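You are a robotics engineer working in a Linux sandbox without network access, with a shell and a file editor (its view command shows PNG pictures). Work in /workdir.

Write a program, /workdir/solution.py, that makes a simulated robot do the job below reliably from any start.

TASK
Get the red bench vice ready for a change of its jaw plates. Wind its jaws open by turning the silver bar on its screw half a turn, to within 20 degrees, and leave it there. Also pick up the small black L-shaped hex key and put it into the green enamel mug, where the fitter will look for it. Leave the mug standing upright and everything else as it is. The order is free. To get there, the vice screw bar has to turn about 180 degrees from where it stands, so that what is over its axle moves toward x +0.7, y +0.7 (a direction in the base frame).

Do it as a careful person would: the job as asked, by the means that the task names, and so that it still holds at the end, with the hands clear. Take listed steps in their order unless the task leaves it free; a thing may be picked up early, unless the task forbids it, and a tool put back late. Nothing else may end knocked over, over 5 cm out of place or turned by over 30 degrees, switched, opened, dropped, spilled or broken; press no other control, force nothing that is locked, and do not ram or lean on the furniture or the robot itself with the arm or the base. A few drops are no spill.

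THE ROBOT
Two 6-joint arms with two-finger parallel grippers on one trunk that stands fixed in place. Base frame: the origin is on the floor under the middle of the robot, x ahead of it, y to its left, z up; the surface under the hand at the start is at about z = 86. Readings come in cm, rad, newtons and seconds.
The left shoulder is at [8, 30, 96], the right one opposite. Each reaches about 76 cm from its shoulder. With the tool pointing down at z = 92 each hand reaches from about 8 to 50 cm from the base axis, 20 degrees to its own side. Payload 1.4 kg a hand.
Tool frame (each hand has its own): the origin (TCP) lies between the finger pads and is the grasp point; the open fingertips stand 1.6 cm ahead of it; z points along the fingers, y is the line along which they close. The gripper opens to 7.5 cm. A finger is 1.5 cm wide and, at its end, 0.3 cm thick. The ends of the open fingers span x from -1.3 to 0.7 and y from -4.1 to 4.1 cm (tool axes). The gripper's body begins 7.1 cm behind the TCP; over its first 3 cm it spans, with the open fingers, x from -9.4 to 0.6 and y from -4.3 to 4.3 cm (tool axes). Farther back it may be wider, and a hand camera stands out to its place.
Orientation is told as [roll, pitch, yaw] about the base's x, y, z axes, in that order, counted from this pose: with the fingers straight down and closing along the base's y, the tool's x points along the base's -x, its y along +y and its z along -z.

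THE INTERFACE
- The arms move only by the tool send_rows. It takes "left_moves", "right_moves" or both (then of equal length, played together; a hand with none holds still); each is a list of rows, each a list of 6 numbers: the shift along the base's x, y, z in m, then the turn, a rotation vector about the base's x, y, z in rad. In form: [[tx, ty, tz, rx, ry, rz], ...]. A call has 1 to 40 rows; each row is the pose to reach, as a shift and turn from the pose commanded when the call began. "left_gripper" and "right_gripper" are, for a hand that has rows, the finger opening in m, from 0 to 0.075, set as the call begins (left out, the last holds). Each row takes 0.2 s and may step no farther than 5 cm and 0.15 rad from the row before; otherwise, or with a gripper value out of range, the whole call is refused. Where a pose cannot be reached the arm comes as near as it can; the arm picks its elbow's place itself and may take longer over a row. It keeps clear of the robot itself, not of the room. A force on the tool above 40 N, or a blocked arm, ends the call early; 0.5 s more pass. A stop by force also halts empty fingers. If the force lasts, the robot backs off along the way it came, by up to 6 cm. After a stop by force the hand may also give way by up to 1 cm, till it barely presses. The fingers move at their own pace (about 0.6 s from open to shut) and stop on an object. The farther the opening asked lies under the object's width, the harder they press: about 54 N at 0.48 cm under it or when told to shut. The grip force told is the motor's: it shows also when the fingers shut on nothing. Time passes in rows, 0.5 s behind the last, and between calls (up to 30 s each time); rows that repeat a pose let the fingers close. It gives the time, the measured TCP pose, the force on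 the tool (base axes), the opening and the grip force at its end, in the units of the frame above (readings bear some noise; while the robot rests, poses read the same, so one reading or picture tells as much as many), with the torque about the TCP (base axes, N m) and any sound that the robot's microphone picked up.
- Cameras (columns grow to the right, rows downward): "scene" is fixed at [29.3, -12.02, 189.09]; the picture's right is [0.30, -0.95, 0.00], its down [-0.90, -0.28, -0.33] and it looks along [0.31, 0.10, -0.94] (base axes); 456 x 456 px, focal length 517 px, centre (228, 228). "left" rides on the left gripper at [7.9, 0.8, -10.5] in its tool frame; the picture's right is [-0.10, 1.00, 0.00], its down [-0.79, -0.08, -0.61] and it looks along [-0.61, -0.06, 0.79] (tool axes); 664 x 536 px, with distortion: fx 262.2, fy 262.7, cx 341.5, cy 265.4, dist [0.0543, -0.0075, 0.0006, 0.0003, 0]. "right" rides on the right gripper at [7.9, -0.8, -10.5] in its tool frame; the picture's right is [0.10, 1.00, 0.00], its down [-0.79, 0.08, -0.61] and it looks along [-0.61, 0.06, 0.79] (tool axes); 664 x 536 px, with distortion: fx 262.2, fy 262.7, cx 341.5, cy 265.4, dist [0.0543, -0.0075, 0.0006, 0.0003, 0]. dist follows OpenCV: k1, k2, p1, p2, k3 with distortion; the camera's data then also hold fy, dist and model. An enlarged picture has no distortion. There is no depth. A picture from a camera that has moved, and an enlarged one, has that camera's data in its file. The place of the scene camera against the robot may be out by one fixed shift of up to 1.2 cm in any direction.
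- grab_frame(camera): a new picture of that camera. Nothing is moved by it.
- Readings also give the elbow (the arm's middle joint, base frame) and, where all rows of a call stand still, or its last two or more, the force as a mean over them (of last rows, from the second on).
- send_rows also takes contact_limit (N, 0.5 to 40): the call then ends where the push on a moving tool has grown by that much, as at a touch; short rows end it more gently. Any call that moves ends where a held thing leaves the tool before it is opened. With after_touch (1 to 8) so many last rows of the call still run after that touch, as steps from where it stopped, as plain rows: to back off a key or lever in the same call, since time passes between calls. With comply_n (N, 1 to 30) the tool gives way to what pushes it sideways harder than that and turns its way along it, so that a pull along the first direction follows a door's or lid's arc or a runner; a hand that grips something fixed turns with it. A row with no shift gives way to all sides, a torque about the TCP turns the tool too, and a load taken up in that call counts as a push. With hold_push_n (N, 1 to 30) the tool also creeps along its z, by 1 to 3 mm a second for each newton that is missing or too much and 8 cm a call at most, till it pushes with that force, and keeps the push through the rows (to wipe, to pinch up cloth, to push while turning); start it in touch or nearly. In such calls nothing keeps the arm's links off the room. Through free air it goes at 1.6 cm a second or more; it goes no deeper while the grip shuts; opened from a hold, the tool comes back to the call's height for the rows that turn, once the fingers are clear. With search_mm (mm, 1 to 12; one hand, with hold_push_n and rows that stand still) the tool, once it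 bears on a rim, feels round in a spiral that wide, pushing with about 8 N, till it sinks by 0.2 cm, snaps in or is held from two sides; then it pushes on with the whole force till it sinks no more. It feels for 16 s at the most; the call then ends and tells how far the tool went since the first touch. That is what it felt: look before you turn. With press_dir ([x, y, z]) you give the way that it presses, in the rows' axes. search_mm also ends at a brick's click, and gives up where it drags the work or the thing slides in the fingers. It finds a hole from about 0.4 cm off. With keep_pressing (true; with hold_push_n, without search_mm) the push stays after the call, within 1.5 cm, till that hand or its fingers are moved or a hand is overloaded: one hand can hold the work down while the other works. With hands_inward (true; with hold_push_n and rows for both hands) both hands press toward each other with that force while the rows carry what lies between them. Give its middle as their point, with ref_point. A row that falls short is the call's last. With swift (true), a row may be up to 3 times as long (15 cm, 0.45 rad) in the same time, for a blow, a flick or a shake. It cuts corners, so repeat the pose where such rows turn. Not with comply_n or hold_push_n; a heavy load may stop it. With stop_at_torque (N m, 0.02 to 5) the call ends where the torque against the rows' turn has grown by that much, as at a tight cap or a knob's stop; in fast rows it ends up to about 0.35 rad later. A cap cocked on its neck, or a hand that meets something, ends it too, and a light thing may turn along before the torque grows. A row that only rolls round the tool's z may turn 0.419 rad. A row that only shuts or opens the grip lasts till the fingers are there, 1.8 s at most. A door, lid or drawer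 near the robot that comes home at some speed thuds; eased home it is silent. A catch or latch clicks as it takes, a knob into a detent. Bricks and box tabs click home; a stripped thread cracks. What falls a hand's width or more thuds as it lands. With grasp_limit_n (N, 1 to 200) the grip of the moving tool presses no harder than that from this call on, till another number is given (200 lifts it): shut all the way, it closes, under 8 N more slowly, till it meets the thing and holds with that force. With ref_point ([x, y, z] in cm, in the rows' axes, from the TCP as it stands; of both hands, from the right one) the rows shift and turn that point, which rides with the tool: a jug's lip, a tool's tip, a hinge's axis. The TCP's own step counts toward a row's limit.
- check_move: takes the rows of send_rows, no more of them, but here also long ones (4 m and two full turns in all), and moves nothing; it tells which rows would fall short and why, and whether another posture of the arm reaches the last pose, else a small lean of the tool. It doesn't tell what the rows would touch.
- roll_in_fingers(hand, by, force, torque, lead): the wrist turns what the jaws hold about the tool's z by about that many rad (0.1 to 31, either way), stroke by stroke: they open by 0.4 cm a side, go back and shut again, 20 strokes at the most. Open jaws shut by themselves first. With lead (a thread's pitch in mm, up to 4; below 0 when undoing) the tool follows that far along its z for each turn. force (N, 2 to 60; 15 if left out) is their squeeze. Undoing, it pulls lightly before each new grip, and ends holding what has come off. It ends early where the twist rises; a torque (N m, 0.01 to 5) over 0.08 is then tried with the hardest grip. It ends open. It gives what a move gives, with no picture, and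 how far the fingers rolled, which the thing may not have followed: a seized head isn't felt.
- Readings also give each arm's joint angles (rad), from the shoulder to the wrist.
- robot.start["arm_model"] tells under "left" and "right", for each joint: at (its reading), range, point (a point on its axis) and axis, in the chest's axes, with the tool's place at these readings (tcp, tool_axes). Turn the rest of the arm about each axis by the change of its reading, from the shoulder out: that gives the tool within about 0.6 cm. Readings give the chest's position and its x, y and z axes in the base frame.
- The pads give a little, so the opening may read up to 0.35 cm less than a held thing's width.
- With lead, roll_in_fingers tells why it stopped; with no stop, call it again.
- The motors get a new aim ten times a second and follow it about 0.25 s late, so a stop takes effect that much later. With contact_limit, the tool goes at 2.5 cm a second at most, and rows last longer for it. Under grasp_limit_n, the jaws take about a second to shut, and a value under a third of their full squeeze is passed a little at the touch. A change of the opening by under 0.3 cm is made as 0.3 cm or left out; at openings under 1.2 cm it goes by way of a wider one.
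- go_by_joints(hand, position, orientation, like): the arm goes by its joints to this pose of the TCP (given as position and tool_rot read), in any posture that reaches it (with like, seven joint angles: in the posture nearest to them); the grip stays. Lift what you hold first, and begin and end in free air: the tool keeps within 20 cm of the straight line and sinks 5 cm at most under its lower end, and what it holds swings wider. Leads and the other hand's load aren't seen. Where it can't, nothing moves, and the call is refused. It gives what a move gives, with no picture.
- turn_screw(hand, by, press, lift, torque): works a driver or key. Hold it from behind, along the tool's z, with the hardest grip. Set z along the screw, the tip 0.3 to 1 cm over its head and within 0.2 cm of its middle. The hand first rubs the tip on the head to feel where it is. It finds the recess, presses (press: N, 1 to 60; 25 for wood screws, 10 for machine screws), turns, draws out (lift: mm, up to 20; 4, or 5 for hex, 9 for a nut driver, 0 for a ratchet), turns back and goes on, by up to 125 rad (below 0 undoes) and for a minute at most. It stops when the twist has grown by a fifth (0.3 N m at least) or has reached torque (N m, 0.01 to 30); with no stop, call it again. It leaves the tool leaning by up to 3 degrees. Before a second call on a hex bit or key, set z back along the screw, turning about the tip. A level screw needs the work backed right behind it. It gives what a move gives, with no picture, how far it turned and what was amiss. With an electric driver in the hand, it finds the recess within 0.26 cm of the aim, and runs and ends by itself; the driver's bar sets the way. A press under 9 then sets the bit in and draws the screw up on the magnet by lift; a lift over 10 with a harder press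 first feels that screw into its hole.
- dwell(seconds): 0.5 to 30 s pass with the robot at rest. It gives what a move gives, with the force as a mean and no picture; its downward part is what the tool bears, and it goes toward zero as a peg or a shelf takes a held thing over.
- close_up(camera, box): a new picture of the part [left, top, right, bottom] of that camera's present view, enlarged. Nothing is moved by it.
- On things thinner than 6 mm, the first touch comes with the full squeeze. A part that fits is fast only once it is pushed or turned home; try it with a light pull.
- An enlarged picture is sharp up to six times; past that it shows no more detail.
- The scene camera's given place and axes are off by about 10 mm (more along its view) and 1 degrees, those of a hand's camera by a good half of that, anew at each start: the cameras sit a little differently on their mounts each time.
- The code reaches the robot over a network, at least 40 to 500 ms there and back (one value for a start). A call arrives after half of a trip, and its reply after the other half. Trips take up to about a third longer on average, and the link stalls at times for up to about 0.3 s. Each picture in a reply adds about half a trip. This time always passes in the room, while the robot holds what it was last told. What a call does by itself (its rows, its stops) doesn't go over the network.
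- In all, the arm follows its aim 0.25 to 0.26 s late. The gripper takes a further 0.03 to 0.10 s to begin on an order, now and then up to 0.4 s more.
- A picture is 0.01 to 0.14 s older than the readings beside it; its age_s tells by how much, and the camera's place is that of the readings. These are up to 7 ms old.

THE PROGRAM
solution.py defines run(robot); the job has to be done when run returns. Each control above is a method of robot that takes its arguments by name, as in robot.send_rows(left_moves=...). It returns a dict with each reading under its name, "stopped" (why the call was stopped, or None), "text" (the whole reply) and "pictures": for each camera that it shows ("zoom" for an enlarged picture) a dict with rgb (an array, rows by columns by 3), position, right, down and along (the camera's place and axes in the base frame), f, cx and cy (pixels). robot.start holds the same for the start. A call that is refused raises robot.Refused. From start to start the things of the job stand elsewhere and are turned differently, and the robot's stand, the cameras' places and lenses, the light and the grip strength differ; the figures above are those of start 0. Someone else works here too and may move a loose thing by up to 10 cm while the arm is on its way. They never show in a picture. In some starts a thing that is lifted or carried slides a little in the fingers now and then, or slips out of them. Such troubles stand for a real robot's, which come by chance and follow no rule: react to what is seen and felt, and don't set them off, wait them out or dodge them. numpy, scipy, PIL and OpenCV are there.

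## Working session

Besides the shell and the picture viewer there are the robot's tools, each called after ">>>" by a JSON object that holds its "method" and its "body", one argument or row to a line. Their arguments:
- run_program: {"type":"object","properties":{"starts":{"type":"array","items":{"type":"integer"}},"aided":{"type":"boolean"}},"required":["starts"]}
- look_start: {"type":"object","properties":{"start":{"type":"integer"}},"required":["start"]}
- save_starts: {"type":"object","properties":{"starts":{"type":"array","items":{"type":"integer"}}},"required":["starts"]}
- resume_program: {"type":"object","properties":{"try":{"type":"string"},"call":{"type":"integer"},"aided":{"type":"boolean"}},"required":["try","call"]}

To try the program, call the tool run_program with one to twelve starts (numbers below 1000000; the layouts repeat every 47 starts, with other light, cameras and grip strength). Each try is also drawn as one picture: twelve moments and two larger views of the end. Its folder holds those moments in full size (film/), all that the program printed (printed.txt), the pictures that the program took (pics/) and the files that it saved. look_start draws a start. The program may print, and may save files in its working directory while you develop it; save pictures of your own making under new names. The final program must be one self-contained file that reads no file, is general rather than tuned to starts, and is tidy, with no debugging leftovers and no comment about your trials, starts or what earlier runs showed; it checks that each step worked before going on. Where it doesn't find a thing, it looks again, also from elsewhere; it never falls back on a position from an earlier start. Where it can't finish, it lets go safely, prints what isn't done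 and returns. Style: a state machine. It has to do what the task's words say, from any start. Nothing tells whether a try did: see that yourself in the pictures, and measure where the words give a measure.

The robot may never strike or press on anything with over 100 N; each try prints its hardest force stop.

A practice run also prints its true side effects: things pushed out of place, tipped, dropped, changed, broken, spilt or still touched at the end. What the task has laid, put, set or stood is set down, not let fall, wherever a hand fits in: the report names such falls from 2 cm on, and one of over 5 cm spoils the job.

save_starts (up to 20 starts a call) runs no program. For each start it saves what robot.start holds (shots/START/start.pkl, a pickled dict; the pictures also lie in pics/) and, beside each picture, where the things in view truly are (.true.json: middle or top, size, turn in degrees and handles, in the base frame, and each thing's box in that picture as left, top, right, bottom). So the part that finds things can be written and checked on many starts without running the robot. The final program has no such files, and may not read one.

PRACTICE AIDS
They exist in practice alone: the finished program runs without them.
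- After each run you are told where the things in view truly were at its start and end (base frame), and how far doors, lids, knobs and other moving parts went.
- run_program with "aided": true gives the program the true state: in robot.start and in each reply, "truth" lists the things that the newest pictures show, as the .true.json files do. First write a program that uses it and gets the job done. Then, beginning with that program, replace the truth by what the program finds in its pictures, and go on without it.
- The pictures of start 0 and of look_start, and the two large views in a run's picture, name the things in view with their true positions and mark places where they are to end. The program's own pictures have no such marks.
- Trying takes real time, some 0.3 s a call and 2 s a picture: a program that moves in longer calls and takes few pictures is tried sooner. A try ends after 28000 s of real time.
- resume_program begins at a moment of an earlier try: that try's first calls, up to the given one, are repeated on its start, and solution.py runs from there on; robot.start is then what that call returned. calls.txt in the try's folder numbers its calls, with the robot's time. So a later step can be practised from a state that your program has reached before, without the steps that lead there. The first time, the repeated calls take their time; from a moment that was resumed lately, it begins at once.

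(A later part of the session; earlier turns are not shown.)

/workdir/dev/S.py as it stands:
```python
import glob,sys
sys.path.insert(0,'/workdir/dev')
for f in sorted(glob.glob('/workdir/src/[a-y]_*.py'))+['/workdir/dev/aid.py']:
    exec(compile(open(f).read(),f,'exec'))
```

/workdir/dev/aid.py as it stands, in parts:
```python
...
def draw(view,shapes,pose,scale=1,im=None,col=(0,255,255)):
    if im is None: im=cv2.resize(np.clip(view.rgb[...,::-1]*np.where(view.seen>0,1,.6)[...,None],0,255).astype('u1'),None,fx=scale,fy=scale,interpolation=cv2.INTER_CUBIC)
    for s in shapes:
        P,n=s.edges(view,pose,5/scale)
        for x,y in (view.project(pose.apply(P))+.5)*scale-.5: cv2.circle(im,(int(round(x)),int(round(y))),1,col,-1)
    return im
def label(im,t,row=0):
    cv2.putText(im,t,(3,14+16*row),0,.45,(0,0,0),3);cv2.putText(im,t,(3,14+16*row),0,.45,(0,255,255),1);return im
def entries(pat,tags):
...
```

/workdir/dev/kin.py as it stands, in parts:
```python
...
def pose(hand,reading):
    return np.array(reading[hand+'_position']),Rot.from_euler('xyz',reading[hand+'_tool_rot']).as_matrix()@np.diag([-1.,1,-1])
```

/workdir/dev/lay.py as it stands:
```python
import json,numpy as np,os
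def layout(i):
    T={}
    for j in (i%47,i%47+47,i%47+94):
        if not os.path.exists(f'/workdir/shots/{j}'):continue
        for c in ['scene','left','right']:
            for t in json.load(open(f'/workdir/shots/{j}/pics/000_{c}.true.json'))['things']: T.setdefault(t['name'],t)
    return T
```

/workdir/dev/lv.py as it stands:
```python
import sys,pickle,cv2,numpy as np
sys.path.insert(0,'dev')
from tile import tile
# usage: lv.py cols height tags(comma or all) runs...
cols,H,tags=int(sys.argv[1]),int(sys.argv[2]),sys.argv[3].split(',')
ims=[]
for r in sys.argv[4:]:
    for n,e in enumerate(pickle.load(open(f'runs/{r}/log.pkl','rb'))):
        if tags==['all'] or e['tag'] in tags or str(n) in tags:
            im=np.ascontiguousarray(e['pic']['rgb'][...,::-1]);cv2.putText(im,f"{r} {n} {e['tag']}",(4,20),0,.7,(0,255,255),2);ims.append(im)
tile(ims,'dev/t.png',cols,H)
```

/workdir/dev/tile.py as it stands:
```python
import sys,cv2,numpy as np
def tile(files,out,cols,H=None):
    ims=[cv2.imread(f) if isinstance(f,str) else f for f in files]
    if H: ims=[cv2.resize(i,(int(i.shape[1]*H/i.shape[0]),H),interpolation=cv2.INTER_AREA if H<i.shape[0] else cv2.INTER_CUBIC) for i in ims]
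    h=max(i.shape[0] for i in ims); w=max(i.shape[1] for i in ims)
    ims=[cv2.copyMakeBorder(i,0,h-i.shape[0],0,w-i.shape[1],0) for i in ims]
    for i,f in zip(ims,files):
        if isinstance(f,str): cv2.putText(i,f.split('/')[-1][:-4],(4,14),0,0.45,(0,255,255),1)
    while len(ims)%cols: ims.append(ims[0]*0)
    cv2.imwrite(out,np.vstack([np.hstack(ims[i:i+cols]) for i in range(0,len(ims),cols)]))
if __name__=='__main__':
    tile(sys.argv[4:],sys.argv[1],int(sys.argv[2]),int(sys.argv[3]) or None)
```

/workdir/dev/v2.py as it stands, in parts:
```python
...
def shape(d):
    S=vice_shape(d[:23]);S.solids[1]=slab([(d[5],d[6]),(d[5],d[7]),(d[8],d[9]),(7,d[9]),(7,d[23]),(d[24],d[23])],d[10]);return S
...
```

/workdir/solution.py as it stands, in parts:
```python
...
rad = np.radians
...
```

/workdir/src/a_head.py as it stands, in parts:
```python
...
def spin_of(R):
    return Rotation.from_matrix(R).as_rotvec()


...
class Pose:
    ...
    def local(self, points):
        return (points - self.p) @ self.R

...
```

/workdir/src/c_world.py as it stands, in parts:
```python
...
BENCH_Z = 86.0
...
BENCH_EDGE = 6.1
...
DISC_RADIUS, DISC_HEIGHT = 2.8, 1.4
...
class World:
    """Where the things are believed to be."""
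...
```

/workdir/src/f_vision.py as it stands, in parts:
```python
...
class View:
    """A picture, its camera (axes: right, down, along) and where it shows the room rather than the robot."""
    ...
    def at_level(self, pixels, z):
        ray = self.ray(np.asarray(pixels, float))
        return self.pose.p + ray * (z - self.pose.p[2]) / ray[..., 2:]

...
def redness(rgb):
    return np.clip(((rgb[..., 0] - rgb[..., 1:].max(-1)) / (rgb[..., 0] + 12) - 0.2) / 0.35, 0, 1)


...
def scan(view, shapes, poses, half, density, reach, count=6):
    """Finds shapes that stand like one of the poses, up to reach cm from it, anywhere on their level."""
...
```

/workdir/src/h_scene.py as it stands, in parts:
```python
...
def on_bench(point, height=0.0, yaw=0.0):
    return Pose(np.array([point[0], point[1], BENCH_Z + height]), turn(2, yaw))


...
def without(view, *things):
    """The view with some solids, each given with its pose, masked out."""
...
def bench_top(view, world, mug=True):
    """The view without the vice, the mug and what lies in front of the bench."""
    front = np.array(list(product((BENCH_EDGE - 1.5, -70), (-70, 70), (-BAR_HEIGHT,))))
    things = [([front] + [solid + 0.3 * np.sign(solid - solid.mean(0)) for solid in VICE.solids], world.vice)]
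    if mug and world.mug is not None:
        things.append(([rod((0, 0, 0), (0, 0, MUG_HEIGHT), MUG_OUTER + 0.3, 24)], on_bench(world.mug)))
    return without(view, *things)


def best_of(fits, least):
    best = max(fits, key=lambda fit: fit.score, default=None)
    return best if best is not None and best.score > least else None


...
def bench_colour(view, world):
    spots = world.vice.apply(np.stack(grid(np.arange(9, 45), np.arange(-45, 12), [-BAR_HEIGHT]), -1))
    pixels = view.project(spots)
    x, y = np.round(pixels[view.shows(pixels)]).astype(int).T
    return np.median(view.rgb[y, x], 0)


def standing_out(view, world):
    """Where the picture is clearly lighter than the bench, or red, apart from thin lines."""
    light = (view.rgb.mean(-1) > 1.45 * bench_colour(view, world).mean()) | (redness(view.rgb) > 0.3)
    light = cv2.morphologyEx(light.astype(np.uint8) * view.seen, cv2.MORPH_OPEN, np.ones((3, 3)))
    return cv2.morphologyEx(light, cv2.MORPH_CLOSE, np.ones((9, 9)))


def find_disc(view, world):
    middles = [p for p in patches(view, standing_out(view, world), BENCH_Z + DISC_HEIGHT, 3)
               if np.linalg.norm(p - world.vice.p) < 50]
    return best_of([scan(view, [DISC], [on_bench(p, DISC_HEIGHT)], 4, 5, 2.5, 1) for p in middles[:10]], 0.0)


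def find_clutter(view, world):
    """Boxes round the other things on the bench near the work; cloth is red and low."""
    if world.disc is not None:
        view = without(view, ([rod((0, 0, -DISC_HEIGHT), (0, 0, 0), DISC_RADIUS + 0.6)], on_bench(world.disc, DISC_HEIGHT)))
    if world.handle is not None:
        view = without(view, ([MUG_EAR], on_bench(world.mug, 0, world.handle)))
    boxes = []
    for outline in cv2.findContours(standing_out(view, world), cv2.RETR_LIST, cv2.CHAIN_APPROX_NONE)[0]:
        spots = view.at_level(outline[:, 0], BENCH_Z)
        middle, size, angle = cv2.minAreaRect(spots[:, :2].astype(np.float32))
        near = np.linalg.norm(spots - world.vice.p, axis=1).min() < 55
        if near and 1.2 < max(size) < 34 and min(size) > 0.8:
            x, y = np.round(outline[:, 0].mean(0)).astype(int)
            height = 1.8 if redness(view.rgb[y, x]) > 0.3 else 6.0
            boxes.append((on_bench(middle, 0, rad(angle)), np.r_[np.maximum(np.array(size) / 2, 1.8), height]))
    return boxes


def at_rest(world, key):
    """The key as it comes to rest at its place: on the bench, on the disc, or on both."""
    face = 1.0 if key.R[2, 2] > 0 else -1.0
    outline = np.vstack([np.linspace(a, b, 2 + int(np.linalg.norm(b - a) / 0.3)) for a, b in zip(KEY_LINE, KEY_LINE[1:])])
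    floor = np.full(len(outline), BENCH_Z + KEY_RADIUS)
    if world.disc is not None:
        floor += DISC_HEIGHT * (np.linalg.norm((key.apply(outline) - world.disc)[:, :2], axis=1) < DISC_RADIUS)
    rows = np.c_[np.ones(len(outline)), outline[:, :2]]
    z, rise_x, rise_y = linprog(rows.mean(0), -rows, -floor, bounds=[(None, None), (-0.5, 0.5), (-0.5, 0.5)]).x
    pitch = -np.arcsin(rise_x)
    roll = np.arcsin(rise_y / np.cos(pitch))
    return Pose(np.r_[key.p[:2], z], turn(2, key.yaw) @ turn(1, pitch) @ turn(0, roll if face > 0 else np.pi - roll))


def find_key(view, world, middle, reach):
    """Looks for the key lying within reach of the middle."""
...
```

View /workdir/dev/t.png

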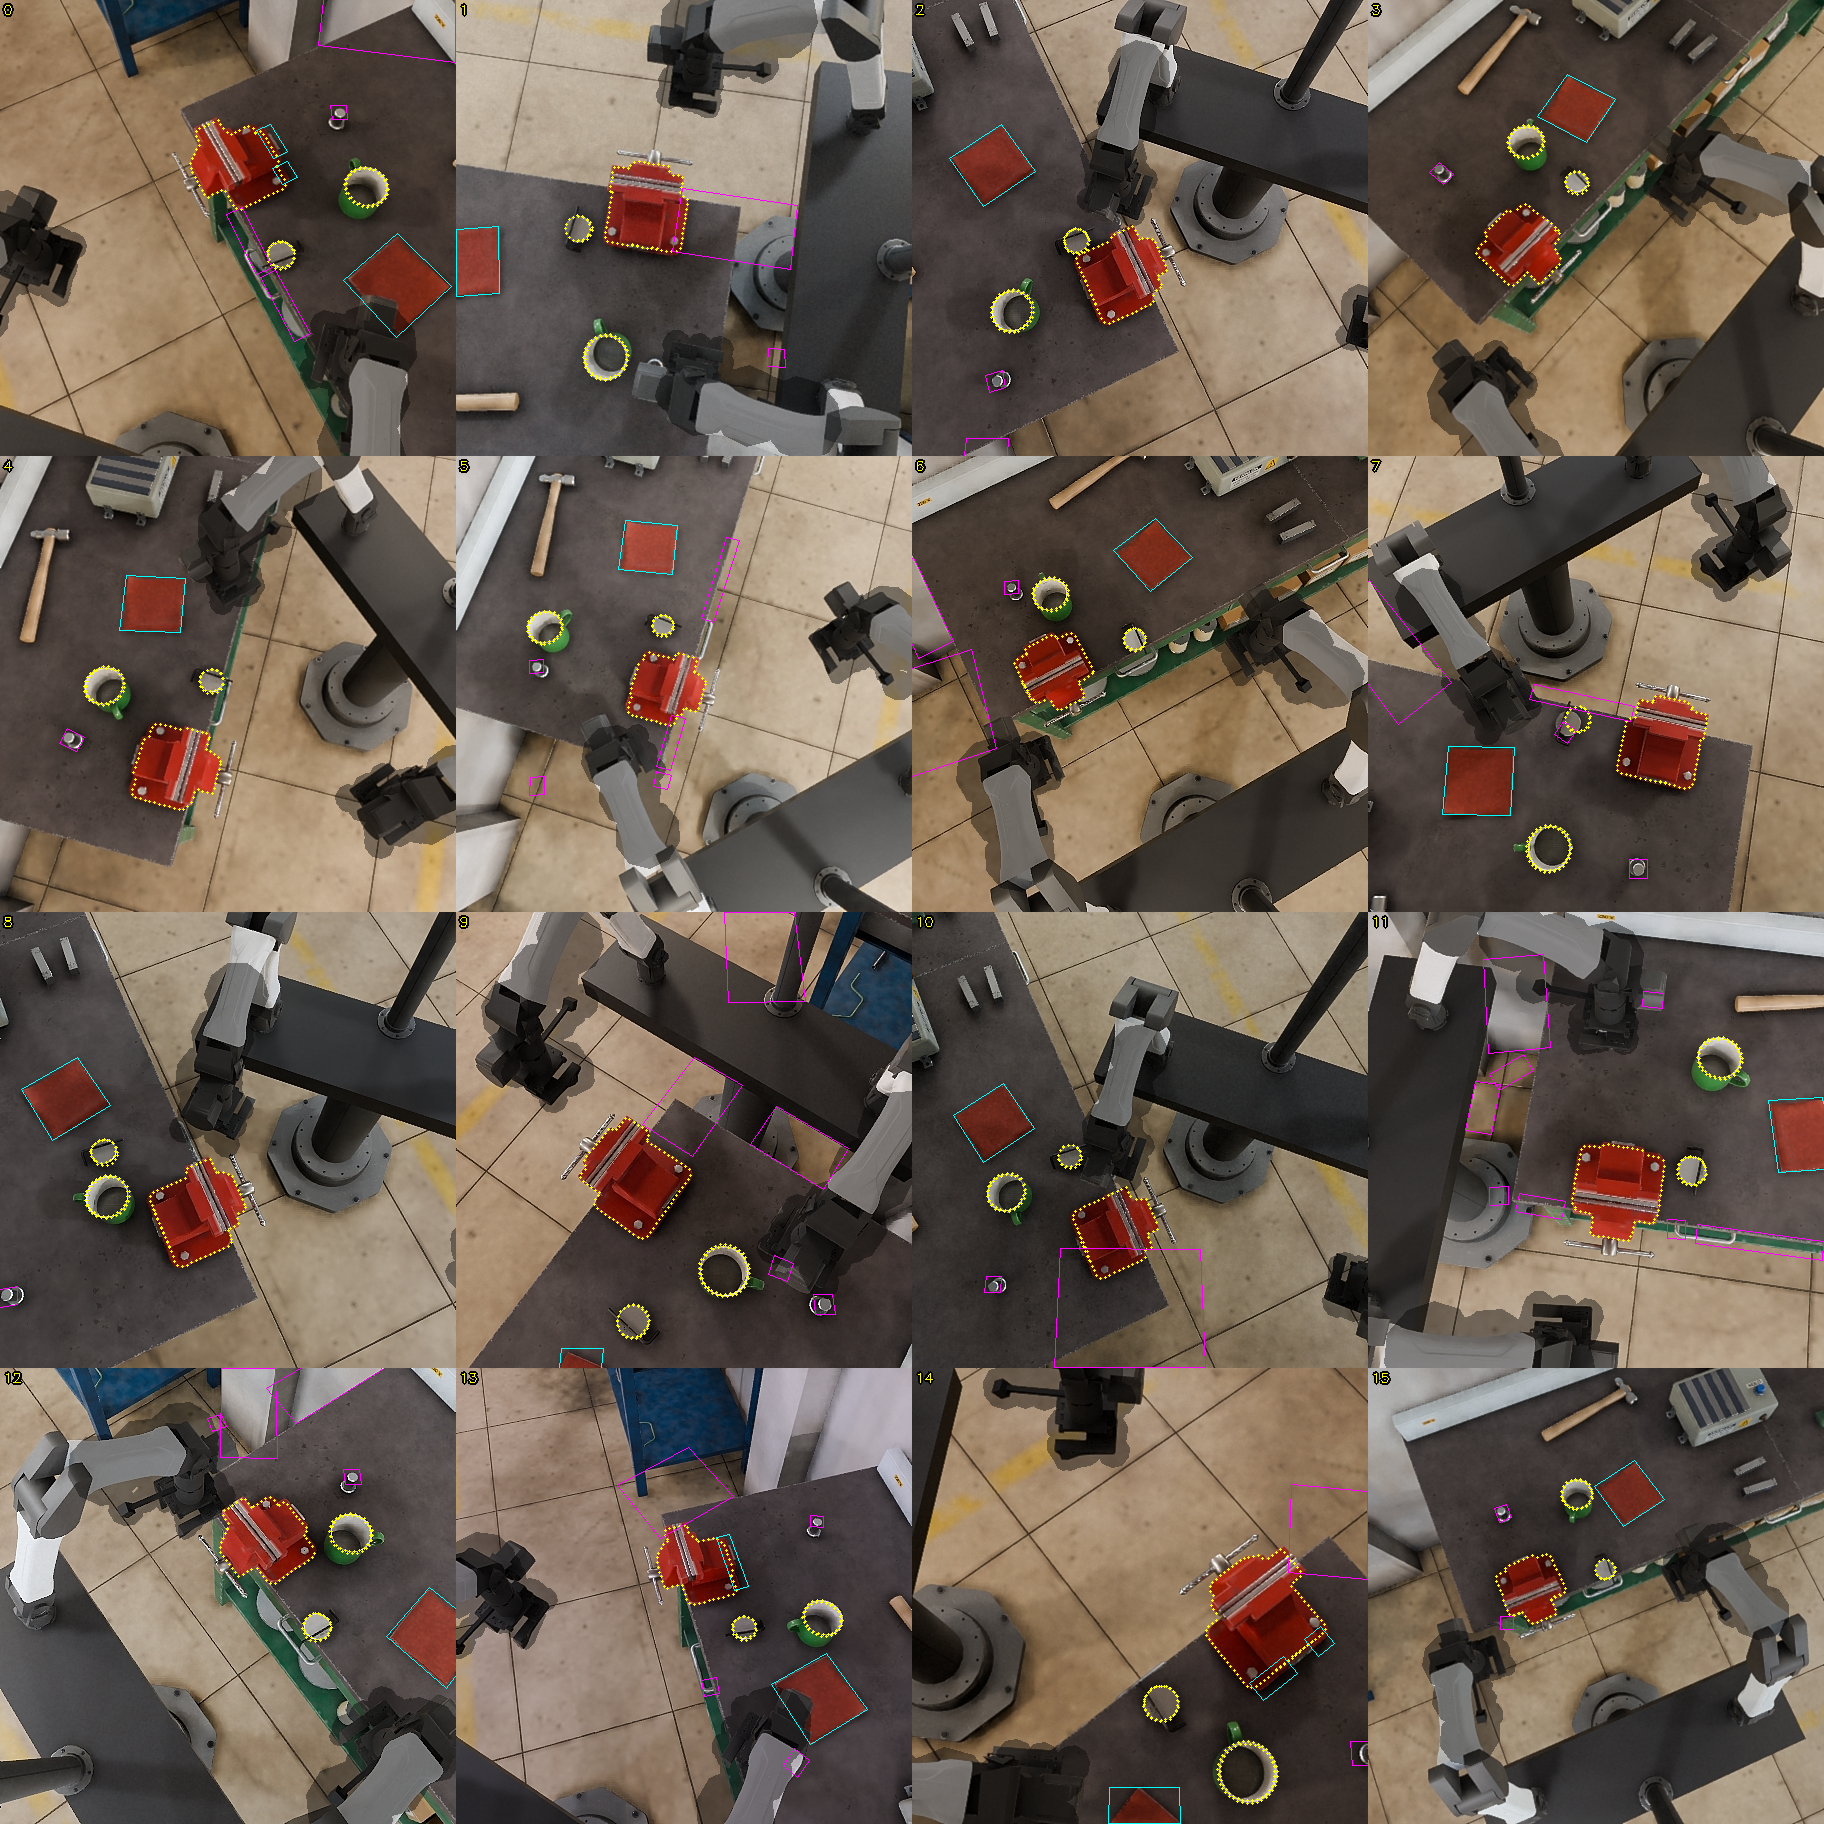

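```bash
cd /workdir && python3 - <<'E'
s=open('src/h_scene.py').read()
a=s.index('def standing_out(');b=s.index('def at_rest(')
s=s[:a]+'''def find_disc(view, world):
    middle = world.vice.p + 20 * world.vice.R[:, 0]
    return best_of([scan(view, [DISC], [on_bench(middle, DISC_HEIGHT)], 4, 4, 42, 3)], 0.0)


def find_clutter(view, world):
    """Boxes round the other things on the bench: light or red patches with bare bench about them."""
    if world.disc is not None:
        view = without(view, ([rod((0, 0, -DISC_HEIGHT), (0, 0, 0), DISC_RADIUS + 0.6)], on_bench(world.disc, DISC_HEIGHT)))
    if world.handle is not None:
        view = without(view, ([MUG_EAR], on_bench(world.mug, 0, world.handle)))
    bench = bench_colour(view, world)
    tint = np.log(cv2.blur(view.rgb, (3, 3)) + 12) - np.log(bench + 12)
    bare = (np.ptp(tint, axis=-1) < 0.13) & (tint.mean(-1) < 0.3)
    light = ((view.rgb.mean(-1) > 1.45 * bench.mean()) | (redness(view.rgb) > 0.3)).astype(np.uint8) * view.seen
    light = cv2.morphologyEx(cv2.morphologyEx(light, cv2.MORPH_OPEN, np.ones((2, 2))), cv2.MORPH_CLOSE, np.ones((9, 9)))
    count, labels = cv2.connectedComponents(light)
    boxes = []
    for patch in (labels == i for i in range(1, count)):
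        away = ndimage.distance_transform_edt(~patch)
        spots = view.at_level(np.argwhere(patch)[:, ::-1], BENCH_Z)
        middle, size, angle = cv2.minAreaRect(spots[:, :2].astype(np.float32))
        about = bare[(away > 4) & (away < 14) & (view.seen > 0)]
        depth = world.vice.local(on_bench(middle).p)[0] - BENCH_EDGE
        if 0.9 < min(size) and max(size) < 40 and depth > 3 and about.sum() > 0.85 * len(about):
            height = 1.8 if redness(view.rgb[patch]).mean() > 0.3 else 6.0      # cloth is red and low
            boxes.append((on_bench(middle, 0, rad(angle)), np.r_[np.maximum(np.array(size) / 2, 1.8), height]))
    return boxes


'''+s[b:]
s=s.replace("solid + 0.3 * np.sign","solid + 0.8 * np.sign")
open('src/h_scene.py','w').write(s)
E
timeout 550 python3 dev/s1.py $(seq 16 46) 0 7 13 | cut -c1-130; cat > dev/s2.py <<'E'
from S import *
from tile import tile
import time
ims=[]
for e in entries('012*','key'):
    v=View.of(e['pic']);T=e['world'];t=time.time()
    w=World(vice=T.vice);d=scan(v,[DISC],[on_bench(T.disc,DISC_HEIGHT)],4,8,4,2);w.disc=d.pose.p
    f=find_key(v,w,w.disc,4)
    print(e['name'],'disc %.2f key %.2f'%(d.score,f.score),f.share,(f.pose.p-w.disc)-(T.key.p-T.disc),np.degrees(spin_of(f.pose.R@T.key.R.T)),'%.1fs'%(time.time()-t))
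    ims.append(label(draw(v,[KEY],f.pose,im=draw(v,[DISC],d.pose),col=(255,255,0)),e['name']))
tile(ims,'dev/t2.png',4)
E
python3 dev/s2.py
```

```text
16 vice 0.66 [-1.43  1.63] -0.0 | mug 0.62 [0.33 0.93] [-1.49  1.74] 0 | disc 0.86 [-1.17  1.73] 1s
17 vice 0.67 [ 0.97 -1.53]  0.0 | mug 0.48 [0.26 0.71] [ 1.01 -1.89] 0 | disc 0.78 [ 0.89 -1.64] 1s
18 vice 0.69 [-0.42  0.1 ] -1.3 | mug 0.59 [0.26 0.92] [ 0.61 -0.23] 0 | disc 0.84 [ 0.21 -0.42] 1s
19 vice 0.66 [ 0.54 -1.78]  2.7 | mug 0.50 [0.1  0.93] [-0.85 -1.77] 3 | disc 0.73 [-0.52 -1.56] 1s
20 vice 0.72 [-0.8   0.37]  0.2 | mug 0.53 [0.37 0.71] [-1.15 -0.59] None | disc 0.89 [-1.19  0.17] 1s
21 vice 0.67 [-1.25 -0.1 ] -1.5 | mug 0.59 [0.31 0.91] [-1.92  0.42] 0 | disc 0.79 [-1.4   0.35] 1s
22 vice 0.72 [-1.55  0.96] -0.8 | mug 0.63 [0.42 0.84] None None | disc 0.88 [-1.89  0.63] 1s
23 vice 0.68 [-2.77 -3.53] -0.9 | mug 0.62 [0.35 0.91] [-2.64 -4.03] 0 | disc 0.88 [-2.59 -3.92] 1s
24 vice 0.69 [ 0.15 -1.79] -0.9 | mug 0.58 [0.33 0.85] None None | disc 0.85 [ 0.41 -1.94] 1s
25 vice 0.63 [-3.48  0.24]  0.6 | mug 0.55 [0.23 0.89] [-2.79 -0.17] 2 | disc 0.59 [-3.27 -0.63] 1s
26 vice 0.61 [-0.04 -0.57]  0.9 | mug 0.60 [0.29 0.92] [-0.09 -0.22] 2 | disc 0.66 [-0.27 -0.28] 1s
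27 vice 0.65 [0.08 3.19] -0.1 | mug 0.60 [0.37 0.85] [-0.23  3.27] -1 | disc 0.88 [0.1  3.23] 1s
28 vice 0.64 [-0.41  1.65] -0.2 | mug 0.61 [0.34 0.89] [-0.49  1.57] -1 | disc 0.73 [-0.33  1.88] 1s
29 vice 0.66 [-1.17  1.47] -0.7 | mug 0.53 [0.13 0.94] [-0.85  2.03] 0 | disc 0.82 [-0.85  1.84] 1s
30 vice 0.63 [3.01 0.41] -0.2 | mug 0.47 [-0.01  0.95] [3.02 0.26] 1 | disc 0.87 [3.08 0.25] 1s
31 vice 0.65 [0.58 1.08]  1.9 | mug 0.64 [0.41 0.89] [-0.09  1.33] -1 | disc 0.88 [0.43 1.41] 1s
32 vice 0.74 [-1.7  -0.37] -0.1 | mug 0.63 [0.39 0.9 ] [-1.68 -0.67] 2 | disc 0.89 [-1.52 -0.74] 1s
33 vice 0.74 [ 0.69 -0.72] -0.4 | mug 0.62 [0.34 0.91] [ 0.49 -0.88] -2 | disc 0.87 [ 0.79 -0.71] 1s
34 vice 0.65 [-2.63 -0.8 ] -0.3 | mug 0.60 [0.32 0.9 ] [-2.91 -0.83] 1 | disc 0.91 [-2.48 -0.67] 1s
35 vice 0.67 [0.76 1.18] -0.7 | mug 0.64 [0.4  0.89] [1.03 1.77] -2 | disc 0.90 None 1s
36 vice 0.68 [-0.12  0.25] -2.9 | mug 0.62 [0.29 0.97] [0.5  0.23] -2 | disc 0.78 [ 0.2 -0. ] 1s
37 vice 0.66 [ 0.12 -0.05] -0.9 | mug 0.48 [-0.    0.97] [-0.06  0.31] -1 | disc 0.78 [0.04 0.03] 1s
38 vice 0.71 [-1.54 -0.98] -0.5 | mug 0.62 [0.41 0.84] [-1.37 -1.77] 2 | disc 0.75 [-1.5  -1.62] 1s
39 vice 0.63 [-1.58 -1.18] -0.3 | mug 0.59 [0.33 0.88] [-1.02 -1.14] -3 | disc 0.87 [-1.22 -0.98] 1s
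40 vice 0.59 [ 0.12 -0.32] -0.2 | mug 0.60 [0.29 0.92] [ 0.57 -0.24] 1 | disc 0.88 [ 0.77 -0.54] 1s
41 vice 0.75 [-0.16 -1.09]  1.2 | mug 0.64 [0.37 0.93] [ 0.07 -0.4 ] 3 | disc 0.76 [ 0.36 -0.76] 1s
42 vice 0.64 [ 0.12 -0.83]  2.6 | mug 0.61 [0.41 0.83] None None | disc 0.82 [ 0.61 -1.06] 1s
43 vice 0.66 [0.31 0.91] -0.5 | mug 0.65 [0.41 0.91] [0.32 1.04] 0 | disc 0.78 [0.46 1.02] 1s
44 vice 0.66 [-1.73  0.22] -1.3 | mug 0.39 [0.16 0.89] [-1.64  0.56] 0 | disc 0.81 [-1.76  0.48] 1s
45 vice 0.68 [0.91 2.4 ] -0.7 | mug 0.59 [0.27 0.93] [0.16 2.13] -2 | disc 0.90 [0.49 2.44] 1s
46 vice 0.65 [-1.24  2.3 ]  0.1 | mug 0.62 [0.43 0.82] None None | disc 0.86 [-0.98  2.56] 1s
 0 vice 0.59 [ 0.43 -0.61] -0.1 | mug 0.63 [0.41 0.86] [ 0.48 -1.31] -3 | disc 0.86 [ 0.39 -1.05] 1s
 7 vice 0.67 [-0.45  1.03]  0.4 | mug 0.47 [0.   0.94] [-0.26  1.08] 0 | disc 0.85 [-0.12  1.05] 1s
13 vice 0.62 [-0.89 -0.68]  0.2 | mug 0.58 [0.33 0.87] [-0.88 -1.47] 0 | disc 0.80 [-0.64 -1.23] 1s
012/47:4 disc 0.89 key 0.65 [1.] [ 0.04 11.55 -1.43] [30.12 -1.65 93.79] 0.6s
012/48:4 disc 0.80 key 0.80 [1.] [ 0.12 -0.05 -0.03] [ 0.22  1.72 -2.54] 0.6s
012/49:4 disc 0.85 key 0.80 [1.] [ 0.07  0.02 -0.03] [ 2.16 -2.73 -1.31] 0.5s
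012/50:4 disc 0.82 key 0.77 [1.] [-0.1   0.06 -0.03] [ 1.73 -0.18  0.27] 0.5s
012/52:4 disc 0.77 key 0.85 [1.] [ 0.13  0.02 -0.03] [1.65 1.34 0.45] 0.5s
012/55:4 disc 0.78 key 0.84 [1.] [-0.11  0.01 -0.03] [ 1.32 -1.67 -1.4 ] 0.5s
012/56:4 disc 0.81 key 0.83 [1.] [-0.   -0.05 -0.03] [ 0.19  1.72 -0.71] 0.5s
012/59:4 disc 0.75 key 0.76 [1.] [-0.01 -0.09 -0.03] [ 3.42 -0.37 -0.44] 0.5s
012/60:4 disc 0.78 key 0.84 [1.] [-0.11 -0.04 -0.03] [ 2.19 -2.71 -0.18] 0.5s
012/63:4 disc 0.83 key 0.71 [1.] [-0.04 -0.03 -0.03] [ 1.72 -0.2  -0.92] 0.5s
012/69:4 disc 0.82 key 0.76 [1.] [ 0.03  0.04 -0.03] [ 2.19 -2.71 -0.2 ] 0.5s
012/76:4 disc 0.78 key 0.83 [1.] [ 0.03 -0.16 -0.03] [ 0.2   1.72 -1.46] 0.5s
```

View /workdir/dev/t2.png

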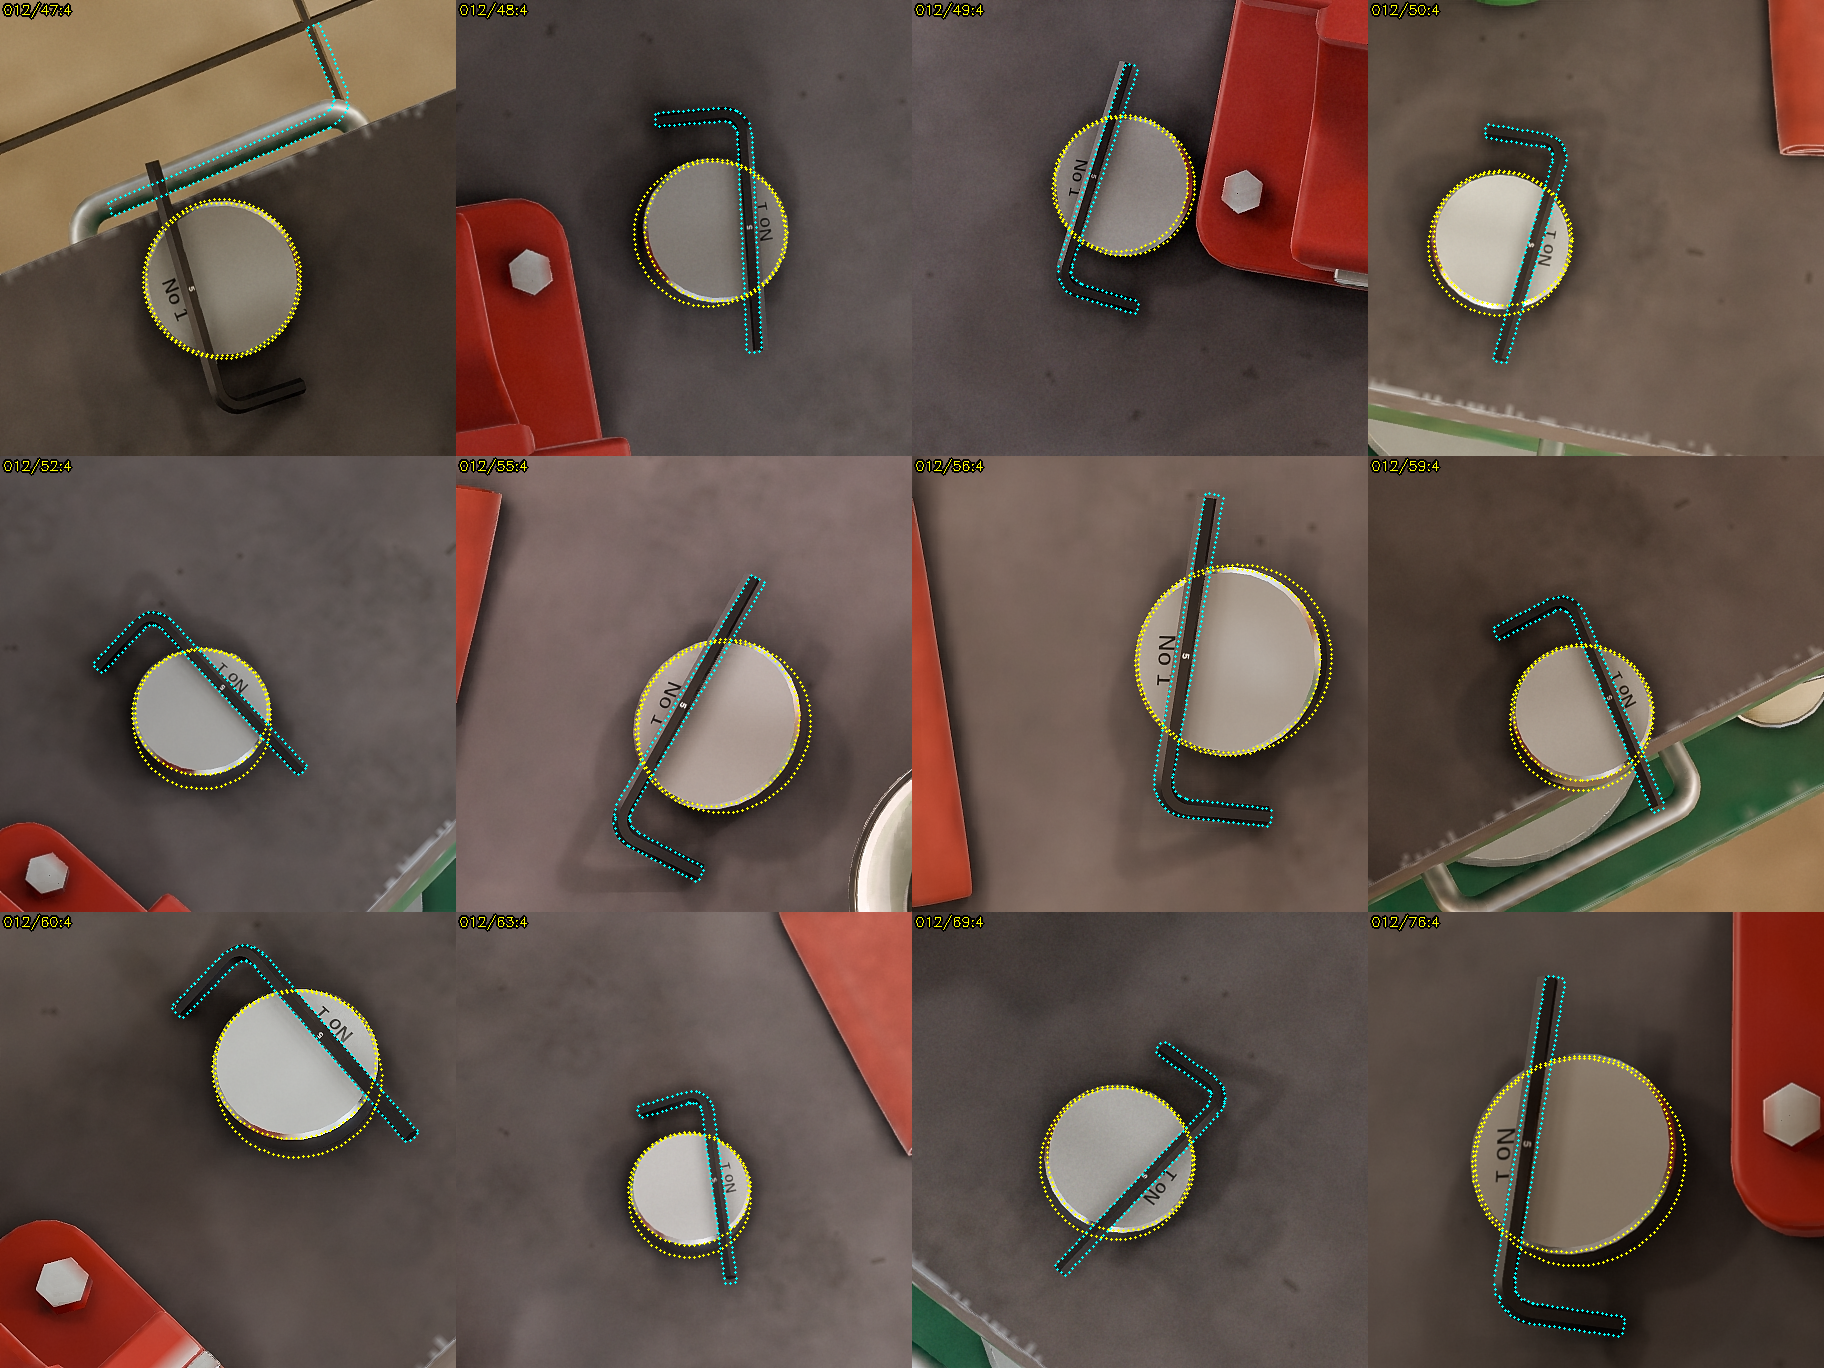

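```bash
cd /workdir && python3 dev/lv.py 6 300 mug,end 012_start49 012_start50 012_start55 012_start56 012_start59 012_start60 012_start69 012_start76 012_start47; cp dev/t.png dev/t2.png; python3 dev/lv.py 4 400 all 013_start10; python3 -c "
import cv2,numpy as np
a=cv2.imread('dev/t2.png');b=cv2.imread('dev/t.png');b=cv2.resize(b,(a.shape[1],int(b.shape[0]*a.shape[1]/b.shape[1])));cv2.imwrite('dev/t.png',np.vstack([a,b]))"
```

```text
(no output)
```

View /workdir/dev/t.png

```text
read_image /workdir/dev/t.png failed: ret.returncode=1, ret.stderr=b'convert: the picture is 1800x5627 pixels; each side may be at most 4096\n'
```

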